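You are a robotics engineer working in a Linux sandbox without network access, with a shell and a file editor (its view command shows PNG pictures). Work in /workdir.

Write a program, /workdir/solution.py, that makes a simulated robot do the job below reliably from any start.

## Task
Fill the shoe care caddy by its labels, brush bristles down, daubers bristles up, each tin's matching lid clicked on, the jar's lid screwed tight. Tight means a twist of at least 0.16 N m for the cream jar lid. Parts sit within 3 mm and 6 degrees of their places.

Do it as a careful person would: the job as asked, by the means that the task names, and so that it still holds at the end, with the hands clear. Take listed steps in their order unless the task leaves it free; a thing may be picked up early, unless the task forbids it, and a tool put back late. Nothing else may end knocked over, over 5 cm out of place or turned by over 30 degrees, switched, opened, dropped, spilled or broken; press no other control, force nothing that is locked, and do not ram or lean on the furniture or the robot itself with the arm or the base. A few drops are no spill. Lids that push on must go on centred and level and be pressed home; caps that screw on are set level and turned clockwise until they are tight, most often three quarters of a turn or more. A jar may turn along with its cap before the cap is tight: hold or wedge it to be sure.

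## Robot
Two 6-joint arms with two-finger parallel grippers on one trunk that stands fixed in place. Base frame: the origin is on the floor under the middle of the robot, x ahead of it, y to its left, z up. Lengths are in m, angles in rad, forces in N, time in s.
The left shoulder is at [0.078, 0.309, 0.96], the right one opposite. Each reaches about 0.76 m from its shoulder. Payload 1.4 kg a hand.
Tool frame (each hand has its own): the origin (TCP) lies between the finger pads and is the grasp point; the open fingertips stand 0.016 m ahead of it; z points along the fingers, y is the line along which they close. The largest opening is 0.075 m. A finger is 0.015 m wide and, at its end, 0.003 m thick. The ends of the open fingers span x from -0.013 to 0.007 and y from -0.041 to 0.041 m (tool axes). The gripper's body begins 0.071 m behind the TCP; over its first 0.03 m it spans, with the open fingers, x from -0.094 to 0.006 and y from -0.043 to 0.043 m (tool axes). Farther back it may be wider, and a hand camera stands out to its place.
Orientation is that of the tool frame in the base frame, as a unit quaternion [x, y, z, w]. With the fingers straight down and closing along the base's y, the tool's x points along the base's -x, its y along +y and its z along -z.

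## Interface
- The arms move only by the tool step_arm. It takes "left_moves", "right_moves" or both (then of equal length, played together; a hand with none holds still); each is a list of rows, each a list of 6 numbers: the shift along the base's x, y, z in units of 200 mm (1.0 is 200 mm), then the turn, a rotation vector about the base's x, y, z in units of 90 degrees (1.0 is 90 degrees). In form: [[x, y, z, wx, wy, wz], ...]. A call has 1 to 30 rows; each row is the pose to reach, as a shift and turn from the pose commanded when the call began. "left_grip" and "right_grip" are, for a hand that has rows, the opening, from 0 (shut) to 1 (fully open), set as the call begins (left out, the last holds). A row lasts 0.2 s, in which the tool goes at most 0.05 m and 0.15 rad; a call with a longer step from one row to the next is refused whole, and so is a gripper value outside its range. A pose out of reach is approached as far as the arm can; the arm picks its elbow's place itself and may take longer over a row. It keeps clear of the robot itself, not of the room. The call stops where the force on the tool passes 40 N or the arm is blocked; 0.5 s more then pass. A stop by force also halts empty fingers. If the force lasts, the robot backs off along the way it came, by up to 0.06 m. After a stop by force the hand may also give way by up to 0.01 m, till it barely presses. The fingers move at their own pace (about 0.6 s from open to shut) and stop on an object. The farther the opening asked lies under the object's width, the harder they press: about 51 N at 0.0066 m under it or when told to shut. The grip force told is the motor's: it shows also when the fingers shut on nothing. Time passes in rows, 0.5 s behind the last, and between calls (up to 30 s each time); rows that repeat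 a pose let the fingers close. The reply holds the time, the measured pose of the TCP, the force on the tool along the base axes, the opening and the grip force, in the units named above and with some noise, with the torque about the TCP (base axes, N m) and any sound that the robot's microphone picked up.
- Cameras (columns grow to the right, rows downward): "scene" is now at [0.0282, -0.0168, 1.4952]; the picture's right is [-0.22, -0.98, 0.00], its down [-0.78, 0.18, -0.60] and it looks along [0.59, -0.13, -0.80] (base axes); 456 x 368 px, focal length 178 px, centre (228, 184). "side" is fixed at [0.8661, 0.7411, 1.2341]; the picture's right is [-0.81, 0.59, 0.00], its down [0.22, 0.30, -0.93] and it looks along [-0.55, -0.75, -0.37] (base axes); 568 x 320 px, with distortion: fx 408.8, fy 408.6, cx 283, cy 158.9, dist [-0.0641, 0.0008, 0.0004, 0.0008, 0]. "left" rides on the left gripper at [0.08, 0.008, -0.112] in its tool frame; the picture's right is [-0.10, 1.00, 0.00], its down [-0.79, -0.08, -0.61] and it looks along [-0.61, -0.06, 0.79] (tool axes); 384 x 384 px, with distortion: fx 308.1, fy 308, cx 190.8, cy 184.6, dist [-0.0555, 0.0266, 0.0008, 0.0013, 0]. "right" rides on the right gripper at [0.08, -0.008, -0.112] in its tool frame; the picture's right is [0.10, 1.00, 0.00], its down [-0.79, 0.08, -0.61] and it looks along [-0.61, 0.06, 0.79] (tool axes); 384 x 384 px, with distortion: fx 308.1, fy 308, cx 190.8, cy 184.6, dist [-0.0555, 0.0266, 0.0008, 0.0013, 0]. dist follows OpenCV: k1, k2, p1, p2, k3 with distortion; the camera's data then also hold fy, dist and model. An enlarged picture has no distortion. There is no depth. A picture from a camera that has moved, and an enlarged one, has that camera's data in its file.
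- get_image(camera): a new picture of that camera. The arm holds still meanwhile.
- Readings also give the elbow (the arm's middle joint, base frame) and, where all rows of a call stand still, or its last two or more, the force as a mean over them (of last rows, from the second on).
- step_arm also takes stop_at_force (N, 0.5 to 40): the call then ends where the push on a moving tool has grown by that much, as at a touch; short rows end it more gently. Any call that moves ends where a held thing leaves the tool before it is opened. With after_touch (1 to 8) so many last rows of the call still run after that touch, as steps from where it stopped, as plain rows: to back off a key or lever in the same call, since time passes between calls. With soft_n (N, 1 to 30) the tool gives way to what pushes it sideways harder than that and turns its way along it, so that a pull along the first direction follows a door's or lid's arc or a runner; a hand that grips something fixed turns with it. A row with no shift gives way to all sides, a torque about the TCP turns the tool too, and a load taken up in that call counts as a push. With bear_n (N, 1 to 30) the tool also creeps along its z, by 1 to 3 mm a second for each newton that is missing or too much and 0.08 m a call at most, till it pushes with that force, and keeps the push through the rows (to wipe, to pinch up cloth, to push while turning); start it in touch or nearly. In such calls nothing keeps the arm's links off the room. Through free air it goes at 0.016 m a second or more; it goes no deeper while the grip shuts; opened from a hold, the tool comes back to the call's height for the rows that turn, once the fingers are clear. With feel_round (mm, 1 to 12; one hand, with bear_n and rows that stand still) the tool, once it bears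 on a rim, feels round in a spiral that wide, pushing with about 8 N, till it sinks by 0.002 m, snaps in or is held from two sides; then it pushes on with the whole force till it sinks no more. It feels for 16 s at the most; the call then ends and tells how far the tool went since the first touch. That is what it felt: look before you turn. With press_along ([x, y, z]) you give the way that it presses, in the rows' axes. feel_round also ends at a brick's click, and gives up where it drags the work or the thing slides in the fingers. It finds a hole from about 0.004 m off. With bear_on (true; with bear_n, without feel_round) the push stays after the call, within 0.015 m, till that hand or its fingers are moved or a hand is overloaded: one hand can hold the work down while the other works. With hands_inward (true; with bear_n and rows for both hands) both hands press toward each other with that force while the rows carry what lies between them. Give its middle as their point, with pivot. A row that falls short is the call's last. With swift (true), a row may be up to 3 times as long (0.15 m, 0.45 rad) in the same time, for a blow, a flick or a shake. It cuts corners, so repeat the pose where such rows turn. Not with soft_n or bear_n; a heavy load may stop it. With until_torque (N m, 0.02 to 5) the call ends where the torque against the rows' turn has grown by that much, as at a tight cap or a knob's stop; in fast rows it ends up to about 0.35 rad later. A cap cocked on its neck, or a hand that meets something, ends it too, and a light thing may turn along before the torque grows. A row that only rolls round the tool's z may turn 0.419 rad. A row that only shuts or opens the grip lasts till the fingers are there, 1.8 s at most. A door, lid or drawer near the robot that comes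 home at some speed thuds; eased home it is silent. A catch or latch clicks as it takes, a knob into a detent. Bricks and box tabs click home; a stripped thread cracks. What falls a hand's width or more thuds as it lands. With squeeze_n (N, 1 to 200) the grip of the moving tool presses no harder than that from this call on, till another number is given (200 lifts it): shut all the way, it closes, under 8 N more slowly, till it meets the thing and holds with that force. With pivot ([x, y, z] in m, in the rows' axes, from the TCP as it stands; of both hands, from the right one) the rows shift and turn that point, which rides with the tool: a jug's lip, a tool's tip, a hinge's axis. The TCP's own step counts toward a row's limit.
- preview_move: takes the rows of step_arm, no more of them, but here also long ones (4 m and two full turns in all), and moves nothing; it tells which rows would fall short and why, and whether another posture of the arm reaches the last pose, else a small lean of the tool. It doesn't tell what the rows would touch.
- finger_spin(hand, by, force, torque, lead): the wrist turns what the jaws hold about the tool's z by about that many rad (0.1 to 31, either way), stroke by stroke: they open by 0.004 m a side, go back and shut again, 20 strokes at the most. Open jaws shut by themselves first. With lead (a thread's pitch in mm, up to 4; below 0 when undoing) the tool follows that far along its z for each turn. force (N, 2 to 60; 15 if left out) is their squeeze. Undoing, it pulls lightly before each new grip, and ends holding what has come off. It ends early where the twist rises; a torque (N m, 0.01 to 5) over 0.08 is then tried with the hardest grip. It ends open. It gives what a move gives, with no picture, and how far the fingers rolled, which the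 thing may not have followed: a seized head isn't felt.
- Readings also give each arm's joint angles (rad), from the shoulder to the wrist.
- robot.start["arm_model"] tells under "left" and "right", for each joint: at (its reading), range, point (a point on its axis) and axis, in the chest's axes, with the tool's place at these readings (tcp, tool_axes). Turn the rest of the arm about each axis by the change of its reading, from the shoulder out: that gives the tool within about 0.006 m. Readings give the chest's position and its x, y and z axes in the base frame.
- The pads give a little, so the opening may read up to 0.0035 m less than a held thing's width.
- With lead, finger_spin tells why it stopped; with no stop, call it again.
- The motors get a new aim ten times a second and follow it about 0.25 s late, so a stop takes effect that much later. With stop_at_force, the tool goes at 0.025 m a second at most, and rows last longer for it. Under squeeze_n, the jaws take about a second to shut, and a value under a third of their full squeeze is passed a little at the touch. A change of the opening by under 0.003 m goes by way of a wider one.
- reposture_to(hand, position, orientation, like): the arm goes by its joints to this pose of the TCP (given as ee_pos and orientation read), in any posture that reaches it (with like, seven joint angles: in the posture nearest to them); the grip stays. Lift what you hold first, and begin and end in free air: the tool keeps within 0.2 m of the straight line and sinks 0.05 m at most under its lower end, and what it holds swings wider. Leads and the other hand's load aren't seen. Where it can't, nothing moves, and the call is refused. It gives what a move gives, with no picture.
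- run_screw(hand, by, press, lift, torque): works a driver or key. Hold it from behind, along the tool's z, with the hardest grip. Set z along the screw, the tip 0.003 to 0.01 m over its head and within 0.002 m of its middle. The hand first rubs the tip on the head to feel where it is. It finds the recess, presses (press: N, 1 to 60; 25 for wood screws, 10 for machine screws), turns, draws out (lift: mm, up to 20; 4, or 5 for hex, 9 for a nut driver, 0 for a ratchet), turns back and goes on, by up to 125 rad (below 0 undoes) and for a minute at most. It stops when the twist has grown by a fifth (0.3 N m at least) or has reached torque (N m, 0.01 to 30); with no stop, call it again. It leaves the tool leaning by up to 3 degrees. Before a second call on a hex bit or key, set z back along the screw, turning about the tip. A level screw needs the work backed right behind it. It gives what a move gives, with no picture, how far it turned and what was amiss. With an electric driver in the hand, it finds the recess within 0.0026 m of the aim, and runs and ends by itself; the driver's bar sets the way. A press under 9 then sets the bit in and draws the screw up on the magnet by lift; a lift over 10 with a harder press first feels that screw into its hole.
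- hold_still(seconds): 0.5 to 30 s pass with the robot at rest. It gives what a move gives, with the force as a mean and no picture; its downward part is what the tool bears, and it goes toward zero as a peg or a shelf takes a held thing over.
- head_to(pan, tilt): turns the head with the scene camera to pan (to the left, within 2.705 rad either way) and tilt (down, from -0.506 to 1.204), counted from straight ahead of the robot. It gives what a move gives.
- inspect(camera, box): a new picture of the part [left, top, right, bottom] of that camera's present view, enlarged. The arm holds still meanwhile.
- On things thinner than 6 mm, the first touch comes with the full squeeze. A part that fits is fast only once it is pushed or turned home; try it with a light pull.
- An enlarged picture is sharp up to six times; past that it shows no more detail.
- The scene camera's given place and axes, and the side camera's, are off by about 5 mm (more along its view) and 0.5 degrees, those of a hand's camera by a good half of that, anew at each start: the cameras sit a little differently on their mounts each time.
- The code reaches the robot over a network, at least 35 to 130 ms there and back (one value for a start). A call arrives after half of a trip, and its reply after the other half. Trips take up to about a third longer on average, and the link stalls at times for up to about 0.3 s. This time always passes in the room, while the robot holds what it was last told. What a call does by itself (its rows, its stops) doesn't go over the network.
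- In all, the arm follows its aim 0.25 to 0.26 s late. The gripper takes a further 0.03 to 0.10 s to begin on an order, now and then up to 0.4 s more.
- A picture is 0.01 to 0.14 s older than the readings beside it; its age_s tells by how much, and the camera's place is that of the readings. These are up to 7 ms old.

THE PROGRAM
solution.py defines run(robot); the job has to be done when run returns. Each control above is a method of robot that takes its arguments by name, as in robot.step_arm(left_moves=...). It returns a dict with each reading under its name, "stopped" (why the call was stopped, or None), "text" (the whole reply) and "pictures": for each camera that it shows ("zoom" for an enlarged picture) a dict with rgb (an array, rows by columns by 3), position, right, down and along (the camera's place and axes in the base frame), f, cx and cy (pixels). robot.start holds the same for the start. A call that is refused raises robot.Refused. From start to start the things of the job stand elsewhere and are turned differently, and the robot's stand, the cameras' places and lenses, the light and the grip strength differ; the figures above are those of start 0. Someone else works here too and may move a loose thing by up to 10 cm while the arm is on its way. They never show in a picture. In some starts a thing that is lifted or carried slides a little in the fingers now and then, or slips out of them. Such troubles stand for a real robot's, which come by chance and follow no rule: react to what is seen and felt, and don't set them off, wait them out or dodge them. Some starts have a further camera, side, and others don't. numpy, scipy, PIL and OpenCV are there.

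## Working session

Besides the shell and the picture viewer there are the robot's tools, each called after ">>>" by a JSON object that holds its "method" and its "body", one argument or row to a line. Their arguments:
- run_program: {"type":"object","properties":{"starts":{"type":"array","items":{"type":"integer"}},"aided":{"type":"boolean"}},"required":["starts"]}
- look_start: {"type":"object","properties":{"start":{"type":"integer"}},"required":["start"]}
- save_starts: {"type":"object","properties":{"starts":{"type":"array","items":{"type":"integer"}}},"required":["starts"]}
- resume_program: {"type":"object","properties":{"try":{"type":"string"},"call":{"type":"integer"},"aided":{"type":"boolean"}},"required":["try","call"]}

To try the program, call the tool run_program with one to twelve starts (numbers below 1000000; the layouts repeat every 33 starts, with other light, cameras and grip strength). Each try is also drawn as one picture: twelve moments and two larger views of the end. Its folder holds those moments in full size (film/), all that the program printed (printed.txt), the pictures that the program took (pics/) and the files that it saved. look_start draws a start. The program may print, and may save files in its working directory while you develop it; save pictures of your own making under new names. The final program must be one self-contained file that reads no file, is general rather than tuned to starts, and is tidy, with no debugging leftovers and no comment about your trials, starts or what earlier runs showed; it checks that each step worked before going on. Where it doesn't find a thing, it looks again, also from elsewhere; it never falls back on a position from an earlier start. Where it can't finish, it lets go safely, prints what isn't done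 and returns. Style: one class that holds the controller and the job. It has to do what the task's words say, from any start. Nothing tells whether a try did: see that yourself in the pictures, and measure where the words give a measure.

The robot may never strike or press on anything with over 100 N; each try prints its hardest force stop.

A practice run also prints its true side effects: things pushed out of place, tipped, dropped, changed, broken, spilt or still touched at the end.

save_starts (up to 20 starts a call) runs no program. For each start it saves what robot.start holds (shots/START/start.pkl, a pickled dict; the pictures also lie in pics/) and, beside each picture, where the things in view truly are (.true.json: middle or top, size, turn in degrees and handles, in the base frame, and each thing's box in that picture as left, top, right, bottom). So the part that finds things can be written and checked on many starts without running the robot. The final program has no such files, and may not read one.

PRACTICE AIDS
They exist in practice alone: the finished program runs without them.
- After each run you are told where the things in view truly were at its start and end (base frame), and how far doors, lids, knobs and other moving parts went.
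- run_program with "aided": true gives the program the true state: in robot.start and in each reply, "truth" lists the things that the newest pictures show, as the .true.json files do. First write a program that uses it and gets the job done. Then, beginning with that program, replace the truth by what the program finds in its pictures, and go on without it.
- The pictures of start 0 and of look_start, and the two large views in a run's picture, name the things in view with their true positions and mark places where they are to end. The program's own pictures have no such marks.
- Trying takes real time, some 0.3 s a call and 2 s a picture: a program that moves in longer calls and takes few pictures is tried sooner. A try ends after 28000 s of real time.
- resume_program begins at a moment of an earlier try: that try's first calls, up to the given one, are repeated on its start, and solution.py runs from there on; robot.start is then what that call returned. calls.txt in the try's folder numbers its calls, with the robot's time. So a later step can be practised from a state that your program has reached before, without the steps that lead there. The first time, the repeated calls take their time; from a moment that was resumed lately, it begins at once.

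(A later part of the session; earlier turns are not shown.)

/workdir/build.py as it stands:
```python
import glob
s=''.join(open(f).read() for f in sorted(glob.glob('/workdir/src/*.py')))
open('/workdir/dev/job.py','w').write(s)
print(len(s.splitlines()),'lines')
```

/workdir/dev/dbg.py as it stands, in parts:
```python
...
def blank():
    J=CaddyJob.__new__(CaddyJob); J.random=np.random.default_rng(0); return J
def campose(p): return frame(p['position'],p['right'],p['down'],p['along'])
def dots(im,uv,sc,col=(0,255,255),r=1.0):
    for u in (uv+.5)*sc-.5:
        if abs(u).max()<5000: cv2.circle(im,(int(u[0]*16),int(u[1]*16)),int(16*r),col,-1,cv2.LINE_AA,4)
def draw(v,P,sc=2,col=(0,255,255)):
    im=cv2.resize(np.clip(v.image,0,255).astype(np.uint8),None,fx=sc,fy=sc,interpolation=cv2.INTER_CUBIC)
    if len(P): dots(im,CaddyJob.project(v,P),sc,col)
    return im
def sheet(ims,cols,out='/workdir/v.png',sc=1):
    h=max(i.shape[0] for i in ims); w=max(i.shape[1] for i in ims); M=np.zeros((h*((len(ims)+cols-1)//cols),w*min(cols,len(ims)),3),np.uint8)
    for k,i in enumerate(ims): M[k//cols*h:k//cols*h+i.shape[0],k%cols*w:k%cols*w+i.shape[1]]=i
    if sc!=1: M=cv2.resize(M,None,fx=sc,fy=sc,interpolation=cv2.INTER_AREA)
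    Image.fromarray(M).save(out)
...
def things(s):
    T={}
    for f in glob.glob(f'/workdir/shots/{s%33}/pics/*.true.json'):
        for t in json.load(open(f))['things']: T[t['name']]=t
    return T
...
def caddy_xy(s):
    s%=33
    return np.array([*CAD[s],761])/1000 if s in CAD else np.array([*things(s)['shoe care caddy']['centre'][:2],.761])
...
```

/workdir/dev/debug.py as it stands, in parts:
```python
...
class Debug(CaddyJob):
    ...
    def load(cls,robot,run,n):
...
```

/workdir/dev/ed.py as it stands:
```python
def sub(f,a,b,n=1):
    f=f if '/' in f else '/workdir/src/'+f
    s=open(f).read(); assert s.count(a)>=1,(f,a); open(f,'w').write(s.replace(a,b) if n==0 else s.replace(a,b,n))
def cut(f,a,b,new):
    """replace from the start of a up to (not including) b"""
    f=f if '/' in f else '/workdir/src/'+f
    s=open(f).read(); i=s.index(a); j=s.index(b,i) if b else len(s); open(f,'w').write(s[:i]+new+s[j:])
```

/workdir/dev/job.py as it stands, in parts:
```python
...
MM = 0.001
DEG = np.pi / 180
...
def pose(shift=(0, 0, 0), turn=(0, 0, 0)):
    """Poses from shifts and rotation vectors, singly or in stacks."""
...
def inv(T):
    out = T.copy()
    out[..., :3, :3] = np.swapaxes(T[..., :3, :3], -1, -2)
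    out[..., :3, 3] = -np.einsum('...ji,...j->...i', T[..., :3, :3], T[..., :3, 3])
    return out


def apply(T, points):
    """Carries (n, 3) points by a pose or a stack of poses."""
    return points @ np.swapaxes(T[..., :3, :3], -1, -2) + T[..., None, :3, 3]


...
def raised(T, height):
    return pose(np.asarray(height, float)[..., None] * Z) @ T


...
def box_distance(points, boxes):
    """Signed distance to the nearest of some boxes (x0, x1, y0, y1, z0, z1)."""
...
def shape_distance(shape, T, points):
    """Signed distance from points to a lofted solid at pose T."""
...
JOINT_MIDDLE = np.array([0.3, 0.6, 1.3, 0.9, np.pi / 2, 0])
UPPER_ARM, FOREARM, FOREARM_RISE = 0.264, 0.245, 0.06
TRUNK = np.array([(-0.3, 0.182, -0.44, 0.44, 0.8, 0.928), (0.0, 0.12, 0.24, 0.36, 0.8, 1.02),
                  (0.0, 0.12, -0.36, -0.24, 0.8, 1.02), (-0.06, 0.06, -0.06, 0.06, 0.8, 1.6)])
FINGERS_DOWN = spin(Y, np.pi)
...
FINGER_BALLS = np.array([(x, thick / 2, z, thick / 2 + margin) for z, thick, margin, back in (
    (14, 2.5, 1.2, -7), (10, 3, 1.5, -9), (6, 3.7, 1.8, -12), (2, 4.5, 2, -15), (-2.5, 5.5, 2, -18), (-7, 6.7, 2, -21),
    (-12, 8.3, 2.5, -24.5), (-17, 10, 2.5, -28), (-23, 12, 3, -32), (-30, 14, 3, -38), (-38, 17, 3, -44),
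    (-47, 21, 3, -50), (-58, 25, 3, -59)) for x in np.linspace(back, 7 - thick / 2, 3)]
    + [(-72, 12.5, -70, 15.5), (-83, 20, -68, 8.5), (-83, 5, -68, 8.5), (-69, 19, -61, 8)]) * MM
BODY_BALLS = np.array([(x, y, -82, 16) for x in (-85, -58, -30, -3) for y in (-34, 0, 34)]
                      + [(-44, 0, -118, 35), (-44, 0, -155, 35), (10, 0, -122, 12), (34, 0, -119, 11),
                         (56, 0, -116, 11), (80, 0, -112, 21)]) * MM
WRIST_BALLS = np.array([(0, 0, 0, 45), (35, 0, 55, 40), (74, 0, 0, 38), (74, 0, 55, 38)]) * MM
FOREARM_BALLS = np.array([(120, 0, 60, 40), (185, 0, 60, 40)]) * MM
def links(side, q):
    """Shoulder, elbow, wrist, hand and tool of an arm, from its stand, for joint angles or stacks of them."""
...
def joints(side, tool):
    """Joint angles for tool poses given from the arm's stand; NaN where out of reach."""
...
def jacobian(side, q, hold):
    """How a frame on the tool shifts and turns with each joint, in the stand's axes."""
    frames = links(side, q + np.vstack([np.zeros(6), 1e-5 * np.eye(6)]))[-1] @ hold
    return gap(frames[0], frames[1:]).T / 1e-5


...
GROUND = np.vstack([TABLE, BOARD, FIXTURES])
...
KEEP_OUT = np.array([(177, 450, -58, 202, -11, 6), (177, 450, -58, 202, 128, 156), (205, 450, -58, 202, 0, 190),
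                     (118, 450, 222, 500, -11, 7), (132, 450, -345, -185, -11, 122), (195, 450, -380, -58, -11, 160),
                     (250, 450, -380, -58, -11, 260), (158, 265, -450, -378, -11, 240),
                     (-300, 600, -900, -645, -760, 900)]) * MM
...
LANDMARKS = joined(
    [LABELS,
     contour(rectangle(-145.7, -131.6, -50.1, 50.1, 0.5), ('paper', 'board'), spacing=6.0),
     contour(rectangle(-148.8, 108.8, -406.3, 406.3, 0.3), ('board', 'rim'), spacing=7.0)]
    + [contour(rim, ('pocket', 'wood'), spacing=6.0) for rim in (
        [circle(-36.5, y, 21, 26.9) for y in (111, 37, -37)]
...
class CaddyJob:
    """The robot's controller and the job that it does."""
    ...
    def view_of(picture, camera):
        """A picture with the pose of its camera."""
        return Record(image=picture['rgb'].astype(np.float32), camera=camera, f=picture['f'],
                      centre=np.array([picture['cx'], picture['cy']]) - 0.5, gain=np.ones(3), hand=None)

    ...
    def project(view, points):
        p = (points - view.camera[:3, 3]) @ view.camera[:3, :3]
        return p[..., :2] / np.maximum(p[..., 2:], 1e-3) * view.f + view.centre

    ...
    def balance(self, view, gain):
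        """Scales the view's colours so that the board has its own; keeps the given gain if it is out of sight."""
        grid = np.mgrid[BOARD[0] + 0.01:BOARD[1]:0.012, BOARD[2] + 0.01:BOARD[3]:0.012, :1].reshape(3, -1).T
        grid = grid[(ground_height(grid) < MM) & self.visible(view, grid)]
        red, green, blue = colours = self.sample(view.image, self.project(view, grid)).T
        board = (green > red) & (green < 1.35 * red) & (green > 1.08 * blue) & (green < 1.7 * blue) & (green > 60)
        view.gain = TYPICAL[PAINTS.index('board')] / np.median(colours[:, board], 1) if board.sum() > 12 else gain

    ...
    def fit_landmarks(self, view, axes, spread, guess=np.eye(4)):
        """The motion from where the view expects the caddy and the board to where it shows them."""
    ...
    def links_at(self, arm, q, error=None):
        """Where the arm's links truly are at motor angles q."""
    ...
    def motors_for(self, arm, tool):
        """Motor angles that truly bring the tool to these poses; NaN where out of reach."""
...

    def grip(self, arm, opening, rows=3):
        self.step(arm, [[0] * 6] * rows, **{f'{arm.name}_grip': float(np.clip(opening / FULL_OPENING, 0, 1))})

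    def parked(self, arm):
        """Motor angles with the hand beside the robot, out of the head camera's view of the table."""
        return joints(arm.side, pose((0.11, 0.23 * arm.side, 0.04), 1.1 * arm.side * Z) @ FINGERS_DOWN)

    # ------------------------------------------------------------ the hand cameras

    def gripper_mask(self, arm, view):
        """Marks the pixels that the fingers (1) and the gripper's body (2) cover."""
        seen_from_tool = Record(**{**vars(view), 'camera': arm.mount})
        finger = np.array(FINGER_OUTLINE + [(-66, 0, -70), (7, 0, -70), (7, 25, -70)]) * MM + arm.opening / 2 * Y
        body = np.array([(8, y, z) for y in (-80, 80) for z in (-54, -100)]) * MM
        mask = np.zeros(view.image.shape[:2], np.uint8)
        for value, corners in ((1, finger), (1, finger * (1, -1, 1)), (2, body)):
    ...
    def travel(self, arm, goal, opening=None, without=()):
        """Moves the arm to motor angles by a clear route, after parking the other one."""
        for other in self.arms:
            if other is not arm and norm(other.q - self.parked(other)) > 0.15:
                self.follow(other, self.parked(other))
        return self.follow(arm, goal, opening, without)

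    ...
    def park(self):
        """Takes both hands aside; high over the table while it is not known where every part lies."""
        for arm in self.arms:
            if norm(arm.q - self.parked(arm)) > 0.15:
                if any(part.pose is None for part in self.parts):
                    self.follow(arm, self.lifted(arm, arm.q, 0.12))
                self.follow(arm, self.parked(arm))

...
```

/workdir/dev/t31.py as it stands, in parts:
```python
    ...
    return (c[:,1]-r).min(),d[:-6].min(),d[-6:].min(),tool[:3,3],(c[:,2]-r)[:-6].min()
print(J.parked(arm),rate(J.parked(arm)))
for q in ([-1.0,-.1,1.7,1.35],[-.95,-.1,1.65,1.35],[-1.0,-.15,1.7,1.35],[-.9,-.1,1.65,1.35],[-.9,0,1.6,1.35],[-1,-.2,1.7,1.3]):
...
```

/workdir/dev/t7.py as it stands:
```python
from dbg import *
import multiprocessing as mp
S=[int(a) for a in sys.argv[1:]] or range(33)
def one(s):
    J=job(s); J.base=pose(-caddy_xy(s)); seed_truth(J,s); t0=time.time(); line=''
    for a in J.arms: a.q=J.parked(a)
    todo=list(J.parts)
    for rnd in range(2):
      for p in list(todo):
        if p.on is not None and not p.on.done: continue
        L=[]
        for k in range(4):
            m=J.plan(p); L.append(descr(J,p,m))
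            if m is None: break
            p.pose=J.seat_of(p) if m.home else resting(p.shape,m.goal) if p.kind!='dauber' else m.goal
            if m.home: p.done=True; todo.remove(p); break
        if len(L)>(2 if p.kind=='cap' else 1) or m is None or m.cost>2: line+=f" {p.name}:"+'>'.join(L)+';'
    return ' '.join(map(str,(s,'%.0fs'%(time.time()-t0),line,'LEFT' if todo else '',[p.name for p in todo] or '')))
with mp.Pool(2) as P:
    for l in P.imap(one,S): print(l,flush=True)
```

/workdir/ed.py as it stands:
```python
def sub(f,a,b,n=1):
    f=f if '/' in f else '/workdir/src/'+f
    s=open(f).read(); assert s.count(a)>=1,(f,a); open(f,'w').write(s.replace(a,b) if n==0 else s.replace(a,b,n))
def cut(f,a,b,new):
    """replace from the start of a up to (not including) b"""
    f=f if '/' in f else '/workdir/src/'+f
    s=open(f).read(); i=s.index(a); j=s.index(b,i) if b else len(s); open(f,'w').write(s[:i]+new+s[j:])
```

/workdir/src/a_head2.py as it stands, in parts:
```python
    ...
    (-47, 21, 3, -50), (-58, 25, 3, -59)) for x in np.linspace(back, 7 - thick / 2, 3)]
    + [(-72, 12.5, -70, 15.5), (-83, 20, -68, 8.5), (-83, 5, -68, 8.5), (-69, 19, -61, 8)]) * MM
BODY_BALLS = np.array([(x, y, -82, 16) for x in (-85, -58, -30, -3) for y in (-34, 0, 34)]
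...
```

```bash
cd /workdir && python - <<'EOF'
from ed import *
sub('e_arm.py',"""        return joints(arm.side, pose((0.11, 0.23 * arm.side, 0.04), 1.1 * arm.side * Z) @ FINGERS_DOWN)
""","")
cut('e_arm.py',"    def parked(self, arm):","    # ------------------------------------------------------------ the hand cameras","")
sub('a_head2.py',"UPPER_ARM, FOREARM,","# With these joint angles the hand is beside the robot, out of the head camera's view of the table.\nPARKED = np.array([-1.0, -0.15, 1.7, 1.35, np.pi / 2, 0])\nUPPER_ARM, FOREARM,")
sub('f_plan.py',"self.parked(other)","PARKED",0)
sub('g_job.py',"self.parked(arm)","PARKED",0)
EOF
python build.py; sed -i 's/J.parked(a)/PARKED/; s/J.parked(arm)/PARKED/' dev/t*.py; grep -n parked dev/job.py; cd dev; cat > t32.py <<'EOF'
# t32.py run view side [dz]: nearest obstacles for the tool pose of a saved hand view
from dbg import *
run,k,side=glob.glob('/workdir/runs/'+sys.argv[1]+'*')[0],int(sys.argv[2]),int(sys.argv[3]); d=pickle.load(open(f'{run}/views/{k:03d}.pkl','rb'))
n=max(m for m in (int(f.split('state')[-1][:-4]) for f in glob.glob(run+'/state*.pkl')) if m<=d['n']); J=blank(); vars(J).update(pickle.load(open(f'{run}/state{n}.pkl','rb')))
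for p in J.parts: p.pose=d['poses'][p.name]
arm=J.arms[side]; op=d['view'].hand.opening; q=J.motors_for(arm,raised(d['view'].hand.tool,float((sys.argv+[0])[4])*MM))
_,el,wr,_,tool=J.links_at(arm,q); f=FINGER_BALLS[:,:3]+op/2*Y; out=[]
print('q',q/DEG,'tool',(tool[:3,3]/MM).round(1),'z',tool[:3,2],'y',tool[:3,1])
for n,T,P,B in (('fin+',tool,f,FINGER_BALLS),('fin-',tool,f*(1,-1,1),FINGER_BALLS),('body',tool,BODY_BALLS[:,:3],BODY_BALLS),('wrist',wr,WRIST_BALLS[:,:3],WRIST_BALLS),('fore',el,FOREARM_BALLS[:,:3],FOREARM_BALLS)):
    c=apply(T,P)
    D=[('trunk',box_distance(apply(inv(J.base),c),TRUNK))]+[('G%d'%i,box_distance(c,[b])) for i,b in enumerate(GROUND)]+[('K%d'%i,box_distance(c,[b])) for i,b in enumerate(KEEP_OUT)]+[(o.name,shape_distance(o.shape,o.pose,c)) for o in J.parts if o.pose is not None and o.name not in d['held']]
    for m,dd in D:
        k=(dd-B[:,3]).argmin(); out.append((float(round((dd-B[:,3])[k]/MM,1)),f'{n}({B[k,0]/MM:.0f},{B[k,2]/MM:.0f})-{m}',(c[k]/MM).round().tolist()))
for o in sorted(out)[:6]: print(o)
EOF
python t32.py 045_start30 16 1 -3; python show.py 045_start30 15 16 17
```

```text
1867 lines
q [-25.96  50.4  107.91  68.2   62.3   22.  ] tool [-114.4 -201.    42.6] z [-0.36  0.7  -0.62] y [0.89 0.46 0.01]
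(9.9, 'body(-85,-82)-G1', [-90.0, -320.0, 26.0])
(10.4, 'fin-(-83,-68)-G1', [-95.0, -309.0, 19.0])
(10.7, 'fin+(-83,-68)-G1', [-50.0, -286.0, 19.0])
(16.3, 'wrist(74,55)-brush', [-7.0, -358.0, 71.0])
(18.6, 'fin-(-50,-47)-brown lid', [-103.0, -272.0, 32.0])
(20.9, 'body(-85,-82)-G0', [-90.0, -320.0, 26.0])
```

```bash
cd /workdir && grep -e brush -e 'red lid' -e 'brown lid' runs/045_start30/log.txt | grep -e found -e located -e PLAN | head -12 | cut -c1-170; ls runs/045_start30/film runs/045_start30/pics | head -40
```

```text
   8    9.8  found v1 brush m 1.63 (46.1 -394.0 -0.0 t1.0) true [  46. -394.   18.] t0 y79.0 est-true [-0.2  0.   0.5]
   8    9.8  found v1 brown lid m 1.67 (-154.7 -279.1 -1.4 t19.7) true [-157. -279.    6.] t21 y4.0 est-true [-0.2 -0.2 -0.3]
   8    9.8  found v1 red lid m 1.79 (-68.9 -386.5 -0.2 t0.8) true [ -69. -386.    8.] t0 y-23.0 est-true [ 0.1 -0.5 -0.7]
 106  234.3 PLAN brush rH0.3@10 0.7s
 109  241.1  located brush merit 1.62 sup 0.70 n 100 [-0.3 -0.4 -0.5 | -0.3 1.4 -0.3] (45.9 -394.5 -0.5 t0.5)
 137  302.3  located brush merit 1.72 sup 0.77 n 80 [0.5 0.4 -1.9 | -0.1 0.6 0.6] (64.9 81.7 11.2 t0.7)
 246  485.9 PLAN brown lid rr2.3@-45(-127,-240,t10) 4.8s
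 249  500.7  located brown lid merit 1.35 sup 0.76 n 66 [-0.7 0.4 0.5 | 0.5 1.8 0.4] (-155.4 -278.8 -0.9 t18.0)
 266  525.6  located brown lid merit 1.19 sup 0.78 n 56 [-0.4 -0.5 -6.1 | 5.0 8.5 0.0] (-128.1 -240.2 0.1 t0.2)
 270  530.3 PLAN brown lid rH0.1@0 1.1s
 273  540.9  located brown lid merit 1.69 sup 0.77 n 66 [0.2 -0.1 -0.4 | 0.0 0.3 0.0] (-127.9 -240.4 -0.3 t0.5)
 343  651.7 PLAN red lid rH0.1@0 0.9s
runs/045_start30/film:
00_0s.png
01_56s.png
02_103s.png
03_137s.png
04_202s.png
05_251s.png
06_366s.png
07_453s.png
08_634s.png
09_789s.png
10_1028s.png
11_1087s.png

runs/045_start30/pics:
000_left.json
000_left.png
000_right.json
000_right.png
000_scene.json
000_scene.png
000_side.json
000_side.png
005_scene.json
005_scene.png
006_zoom.json
006_zoom.png
007_zoom.json
007_zoom.png
008_zoom.json
008_zoom.png
009_zoom.json
009_zoom.png
013_zoom.json
013_zoom.png
016_zoom.json
016_zoom.png
018_zoom.json
018_zoom.png
021_zoom.json
```

View /workdir/v.png

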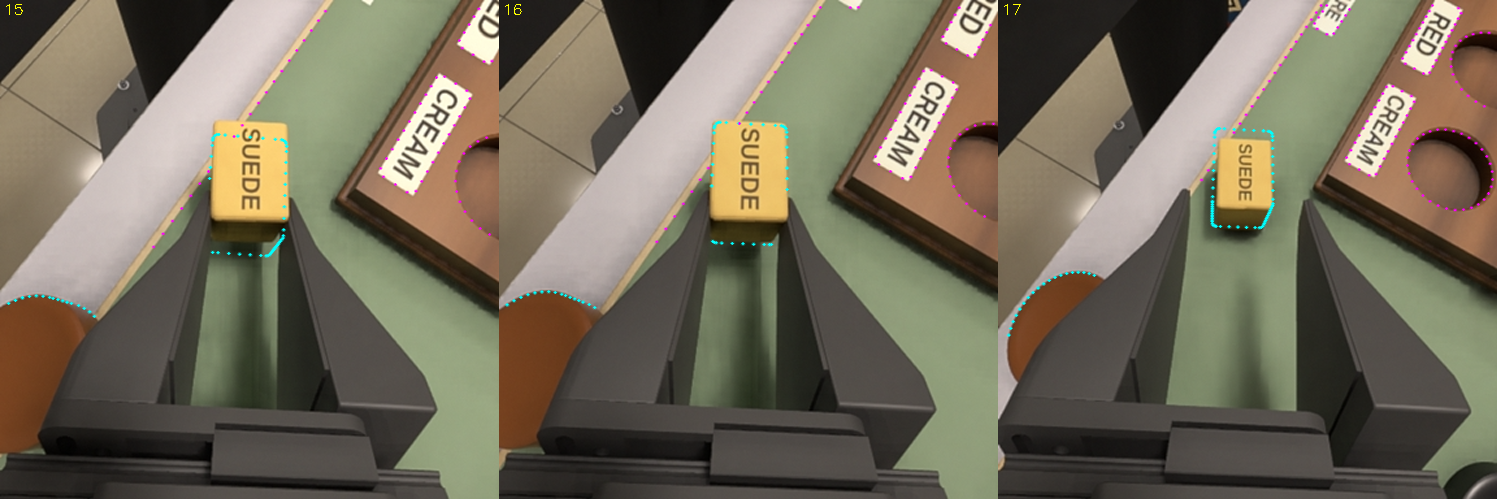

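```bash
cd /workdir/dev && python - <<'EOF'
from dbg import *
q=np.array([-25.96,50.4,107.91,68.2,62.3,22.])*DEG
Jm=jacobian(-1,q,np.eye(4)); w=np.array([.5,-1.7,10,-.97,-.58,-.03]); print('tau',Jm.T@w)
L=links(-1,q); tool=L[-1]
for name,k,p in (('J5 motor',2,(74,0,86)),('plate+',4,(-88,37,-65)),('plate-',4,(-88,-37,-65)),('body',4,(-94,0,-80)),('bracket',2,(30,0,80))):
    T=links(-1,q+np.vstack([np.zeros(6),1e-5*np.eye(6)]))[k]; P=apply(T,np.array([p])*MM)[:,0]; print(name,(P[0]-tool[:3,3])/MM,((P[1:]-P[0])/1e-5)[:,2]*10)
EOF
python - <<'EOF'
from PIL import Image
import glob
im=Image.open('/workdir/runs/045_start30/film/03_137s.png'); print(im.size)
print(open('/workdir/runs/045_start30/pics/000_side.json').read()[:300])
EOF
```

```text
tau [-0.38 -2.8  -0.96  0.74 -0.13 -0.03]
J5 motor [ 129.28 -165.15    4.07] [ 0.   -3.55 -1.52 -0.06  0.    0.  ]
plate+ [ 84.3  -73.33 -29.21] [ 0.   -2.75 -0.71  0.75 -0.43 -0.3 ]
plate- [  19.75 -109.47  -31.05] [ 0.   -2.32 -0.29  1.17 -0.01  0.28]
body [  59.53 -105.02  -25.75] [ 0.   -2.66 -0.63  0.84 -0.16 -0.01]
bracket [ 154.27 -177.32   38.71] [ 0.   -3.83 -1.8  -0.33  0.    0.  ]
(640, 400)
{"position": [0.4257, 0.7676, 1.3136], "right": [-0.9813, 0.1926, 0.0], "down": [0.0986, 0.5026, -0.8589], "along": [-0.1654, -0.8428, -0.5122], "f": 359.7, "cx": 283.0, "cy": 158.9, "fy": 359.5, "dist": [-0.0641, 0.0008, 0.0004, 0.0008, 0], "model": "radial", "age_s": 0.071}
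```

```bash
cd /workdir && cat > solution.py <<'EOF'
def run(robot):
    robot.inspect(camera='scene', box=[250,120,420,257])
    robot.inspect(camera='side', box=[200,40,400,153])
    robot.get_image(camera='left')
EOF
```

```text
(no output)
```

>>> {"method": "resume_program", "body": {
  "try": "045_start30",
  "call": 55
}}

```text
start 30: the program ran to its end; ended at 148 s after 3 calls; force stops 1, the hardest at 40 N; side effects: suede block is still touched; caddy board is still touched; picture: runs/046_start30/film.png
truly, at the start (base frame, m): black wax tin middle [0.239, 0.172, 0.775], turned -101.0 degrees; brown wax tin middle [0.365, 0.245, 0.775], turned -90.0 degrees; red wax tin middle [0.434, 0.163, 0.775], turned -176.0 degrees; shoe cream jar middle [0.446, 0.27, 0.787], turned 26.0 degrees; horsehair brush middle [0.431, -0.494, 0.779], turned 79.0 degrees; suede block middle [0.22, -0.075, 0.774], turned 45.0 degrees; black dauber middle [0.395, 0.09, 0.811], turned -90.0 degrees; white dauber middle [0.346, 0.117, 0.811], turned 111.0 degrees; black wax lid middle [0.442, -0.356, 0.769], turned -23.0 degrees; brown wax lid middle [0.228, -0.379, 0.767], turned 4.0 degrees; red wax lid middle [0.316, -0.486, 0.769], turned -23.0 degrees; cream jar lid middle [0.275, 0.307, 0.769], turned 71.0 degrees; shoe care caddy middle [0.385, -0.1, 0.782], turned -90.0 degrees; shoe care work board middle [0.365, -0.1, 0.768], turned -90.0 degrees; loose side post middle [0.661, -0.055, 0.926], turned -112.0 degrees; lower side post middle [0.634, 0.092, 0.832], turned -88.0 degrees
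truly, at the end (base frame, m): black wax tin middle [0.239, 0.172, 0.775], turned -101.0 degrees; brown wax tin middle [0.365, 0.245, 0.775], turned -90.0 degrees; red wax tin middle [0.434, 0.163, 0.775], turned -176.0 degrees; shoe cream jar middle [0.446, 0.27, 0.787], turned 26.0 degrees; horsehair brush middle [0.431, -0.494, 0.779], turned 79.0 degrees; suede block middle [0.261, -0.282, 0.794], turned -60.0 degrees; black dauber middle [0.395, 0.09, 0.811], turned -90.0 degrees; white dauber middle [0.346, 0.117, 0.811], turned 111.0 degrees; black wax lid middle [0.442, -0.356, 0.769], turned -23.0 degrees; brown wax lid middle [0.228, -0.379, 0.767], turned 4.0 degrees; red wax lid middle [0.316, -0.486, 0.769], turned -23.0 degrees; cream jar lid middle [0.275, 0.307, 0.769], turned 71.0 degrees; shoe care caddy middle [0.385, -0.1, 0.782], turned -90.0 degrees; shoe care work board middle [0.365, -0.1, 0.768], turned -90.0 degrees; shoe cleaner spray bottle middle [0.596, -0.514, 0.872], turned -174.0 degrees; lower side post middle [0.641, -0.15, 0.832], turned -88.0 degrees
truly, parts that move: spray trigger turns from 0 (shut) to 20 (open) degrees: -0 at the start, -0 to -0 on the way, -0 at the end
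```

```bash
cd /workdir && ls runs/046*/pics; python up.py v.png 1.6 2 runs/046_start30/pics/*zoom.png; cat up.py | head -20
```

```text
071_zoom.json
071_zoom.png
072_zoom.json
072_zoom.png
073_left.json
073_left.png
import sys
from PIL import Image
# usage: up.py out scale cols files...
out=sys.argv[1]; sc=float(sys.argv[2]); cols=int(sys.argv[3]); fs=sys.argv[4:]
ims=[Image.open(f).convert('RGB') for f in fs]
ims=[i.resize((int(i.width*sc),int(i.height*sc)),Image.LANCZOS) for i in ims]
w=max(i.width for i in ims); h=max(i.height for i in ims)
rows=(len(ims)+cols-1)//cols
M=Image.new('RGB',(w*min(cols,len(ims)),h*rows))
for k,i in enumerate(ims): M.paste(i,((k%cols)*w,(k//cols)*h))
M.save(out)
```

View /workdir/v.png

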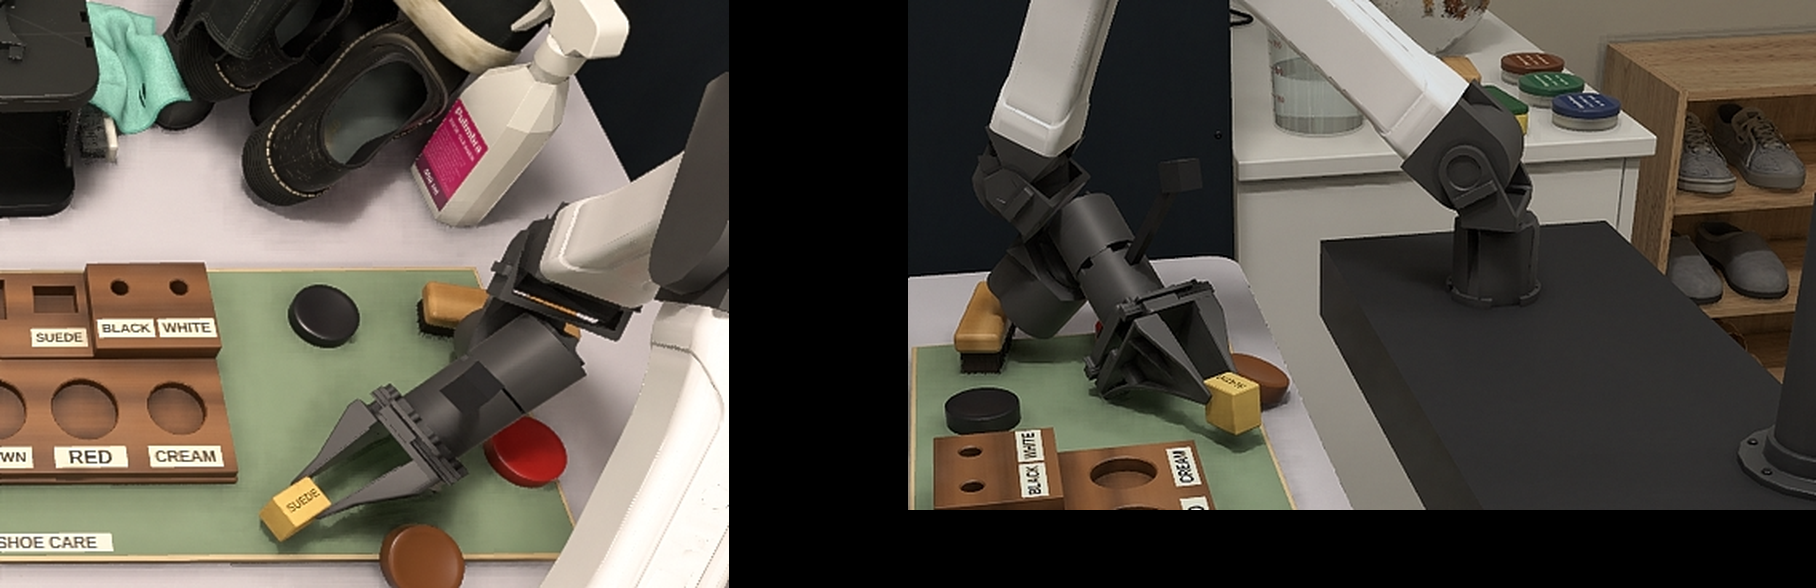

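```bash
cd /workdir/dev && cat > t33.py <<'EOF'
from dbg import *
run='/workdir/runs/045_start30'; d=pickle.load(open(f'{run}/views/016.pkl','rb')); J=blank(); vars(J).update(pickle.load(open(glob.glob(run+'/state3?.pkl')[0],'rb')))
tool=pose([-.0007,.0015,-.001])@d['view'].hand.tool
f='/workdir/runs/046_start30/pics/072_zoom'; m=json.load(open(f+'.json')); m['rgb']=np.array(Image.open(f+'.png').convert('RGB'))
v=J.view_of(m,pose(-caddy_xy(30))@campose(m)); J.balance(v,np.ones(3))
for k in range(2):
    fit=J.fit_landmarks(v,np.eye(4),np.diag([6*MM]*3+[.4*DEG]*3)); v.camera=inv(fit.motion)@v.camera; print(fit.support,fit.count)
v.image=255*(v.image/255)**.5; sc=7; im=draw(v,LANDMARKS.points,sc)
for y,col in ((12.6,(255,0,0)),(37.6,(255,255,0))):
    for P in ([(x,y,-54) for x in (7,-20,-40,-60,-80,-95)],[(x,y,-71) for x in (7,-95)]):
        dots(im,J.project(v,apply(tool,np.array(P)*MM)),sc,col,4)
dots(im,J.project(v,apply(tool,np.array([(7,12.6,14),(-8,12.6,14),(-39.5,12.6,-22),(-40.5,12.6,-33),(-85,12.6,-65)])*MM)),sc,(0,255,0),4)
p=apply(tool,np.array([(-95,37.6,-54),(-95,12.6,-54)])*MM); p[:,2]=0; dots(im,J.project(v,p),sc,(255,0,255),4)
sheet([im[1100:2100,600:1700]],1)
EOF
python t33.py
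```

```text
0.7096199123361946 229
0.7107984919863162 239
```

View /workdir/v.png

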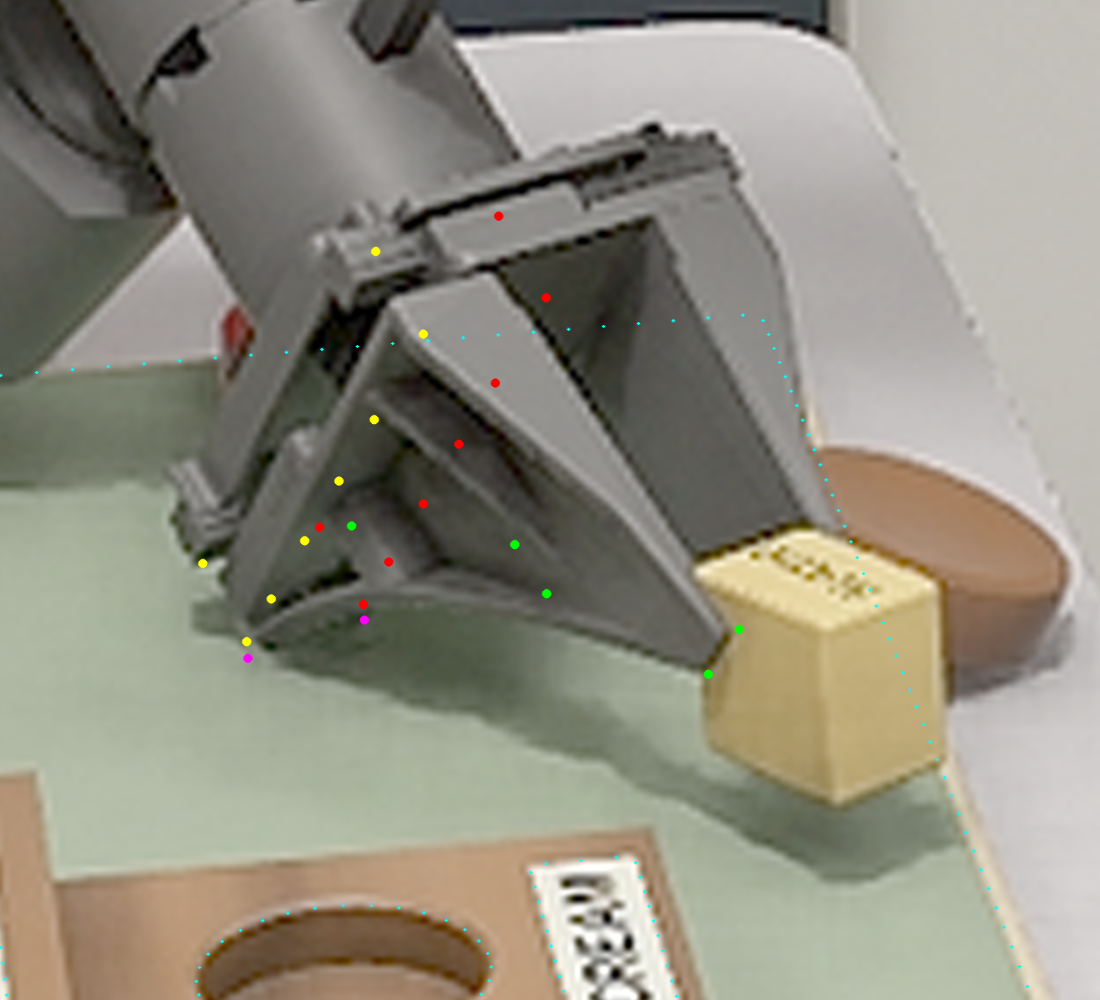

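```bash
cd /workdir && python - <<'EOF'
from ed import *
sub('a_head2.py',"""    + [(-72, 12.5, -70, 15.5), (-83, 20, -68, 8.5), (-83, 5, -68, 8.5), (-69, 19, -61, 8)]) * MM""",
"""    + [(x, y, z, 9) for x, z, thick in ((-47, -34, 14), (-59, -40, 16), (-70, -46, 19), (-81, -52, 22), (-91, -57, 26),
                                        (-89, -68, 26), (-74, -64, 26)) for y in sorted({7, thick - 7})]) * MM""")
EOF
python build.py; cd dev; time python t7.py 3 8 10 13 14 18 19 21 24 27 28 29 30 5
```

```text
1868 lines
3 17s  brown lid:rr2.6@-45(-127,-240,t10)>rH0.1@0;  
8 24s  suede block:rr2.0@-35(-127,-180,t0)>rH0.4@5;  
10 18s  brown lid:rr2.4@-45(-127,-240,t10)>rH0.1@0;  
13 19s  suede block:NONE; suede block:NONE; LEFT ['suede block']
14 40s  suede block:lH3.7@45; brush:rr4.0@10L10(-127,60,t0)>lH1.3@-10l10; cream jar:lr3.2@85(-127,-60,t12)>rH0.2@10;  
18 30s  suede block:rr10.9@130L24(-100,-293,t90)>rr2.4@50(-127,60,t0)>rH0.6@10;  
19 20s  suede block:rr5.8@55L24(20,-220,t0)>rH0.4@0;  
21 14s  suede block:NONE; brown lid:rr2.5@-50(-127,-240,t18)>rH0.1@0; suede block:NONE; LEFT ['suede block']
24 14s  brown lid:rr2.1@-45(-127,-240,t10)>rH0.1@0;  
27 11s  brown lid:rr2.1@-45(-127,-240,t10)>rH0.1@5;  
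28 13s  black tin:lr2.5@-50(-127,240,t12)>lH0.1@0; brown lid:rr3.4@-40L8(-127,-240,t10)>rH0.1@0; jar lid:lr4.8@-55(-127,240,t18)>rH2.1@15;  
29 30s  cream jar:lH2.1@55;  
30 22s  suede block:rr7.6@-55L24(-127,-180,t12)>rH0.4@0; brown lid:rr2.4@-45(-127,-240,t10)>rH0.1@0;  
5 16s   
real	2m30.276s
user	4m43.152s
sys	0m2.132s
```

```bash
cd /workdir/dev && for s in 13 18 21; do echo == $s; python t8.py $s 'suede block' -5; done; python - <<'EOF'
from dbg import *
for s in (13,18,21):
    T=things(s); print(s,caddy_xy(s),T['suede block'])
T=things(21); print([ (k,v['centre'],v.get('size')) for k,v in T.items() if 'rack' in k or 'post' in k or 'shelf' in k])
EOF
```

```text
== 13
l g 585 w36 pitch 45 yaw -5 -11.0 body(80,-112)-G4 13.8 fin(-91,-57)-K1 0.5 fin(-91,-57)-K1
l g 802 w36 pitch 40 yaw -5 -1.2 fin(-91,-57)-K1 5.5 fin(-91,-57)-K1 -6.4 fin(-91,-57)-K1
l g 584 w36 pitch 50 yaw -5 -18.7 body(80,-112)-G3 13.0 body(80,-112)-G3 -8.3 body(80,-112)-G4
l g 587 w36 pitch 35 yaw -5 -6.4 body(-85,-82)-K1 -9.0 fin(-91,-57)-K1 -11.6 fin(-89,-68)-K1
l g 798 w36 pitch 60 yaw -5 -21.7 body(80,-112)-G1 -12.4 body(80,-112)-G3 -27.7 body(80,-112)-G3
== 18
r g 81 w36 pitch 45 yaw 23 -16.7 body(80,-112)-G4 -3.5 fin(-91,-57)-K1 -9.4 fin(-91,-57)-K1
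r g 584 w36 pitch 50 yaw 23 -24.7 body(80,-112)-G4 -3.9 body(80,-112)-G5 -9.7 body(80,-112)-G4
l g 584 w36 pitch 50 yaw 23 -24.7 body(80,-112)-G4 -3.9 body(80,-112)-G5 -9.7 body(80,-112)-G4
l g 924 w34 pitch 60 yaw -67 -21.7 body(80,-112)-G1 -7.6 fin(-91,-57)-K1 -14.5 fin(-91,-57)-K1
r g 798 w36 pitch 60 yaw 23 -21.7 body(80,-112)-G1 -12.4 body(80,-112)-G3 -21.9 body(80,-112)-G3
== 21
r g 851 w36 pitch -25 yaw 148 -8.8 body(80,-112)-K1 19.2 body(80,-112)-K1 -0.5 body(80,-112)-K1
r g 800 w36 pitch 50 yaw -32 -21.5 body(80,-112)-G4 7.7 fin(-91,-57)-K1 -6.5 body(80,-112)-G4
l g 800 w36 pitch 50 yaw -32 -21.5 body(80,-112)-G4 7.7 fin(-91,-57)-K1 -6.5 body(80,-112)-G4
r g 799 w36 pitch 55 yaw -32 -31.8 body(80,-112)-G4 -3.8 body(80,-112)-G4 -20.1 body(80,-112)-G4
l g 799 w36 pitch 55 yaw -32 -31.8 body(80,-112)-G4 -3.8 body(80,-112)-G4 -20.1 body(80,-112)-G4
13 [0.48 0.   0.76] {'name': 'suede block', 'centre': [0.637, 0.089, 0.763], 'size': [0.036, 0.026, 0.034], 'yaw': -95.0, 'tilt': 90, 'foot_top_z': [0.75, 0.776]}
18 [ 0.43 -0.05  0.76] {'name': 'suede block', 'centre': [0.586, -0.027, 0.763], 'size': [0.036, 0.026, 0.034], 'yaw': -67.0, 'tilt': 90, 'foot_top_z': [0.75, 0.776]}
21 [ 0.39 -0.1   0.76] {'name': 'suede block', 'centre': [0.536, -0.099, 0.763], 'size': [0.036, 0.026, 0.034], 'yaw': -122.0, 'tilt': 90, 'foot_top_z': [0.75, 0.776], 'box': [45, 208, 54, 217]}
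[('lower side post', [0.634, 0.092, 0.832], [0.008, 0.077, 0.159]), ('loose side post', [0.661, -0.055, 0.926], [0.008, 0.077, 0.159])]
```

```bash
cd /workdir/dev && python - <<'EOF'
from dbg import *
ims=[]
for s in (13,18,21):
    v=pickle.load(open(f'over/{s}.pkl','rb')); v.image=255*(v.image.astype(np.float32)/255)**.6
    c=CaddyJob.project(v,np.array([.15,.03,0.02])).astype(int); im=draw(v,[],2)
    for b in KEEP_OUT[:3]:
        P=np.array([(b[0],y,z) for y in np.linspace(b[2],b[3],30) for z in b[4:]]); dots(im,CaddyJob.project(v,P),2,(0,255,255),1)
    ims.append(im[max(0,2*c[1]-260):2*c[1]+160,max(0,2*c[0]-330):2*c[0]+300])
sheet(ims,3)
EOF
```

```text
(no output)
```

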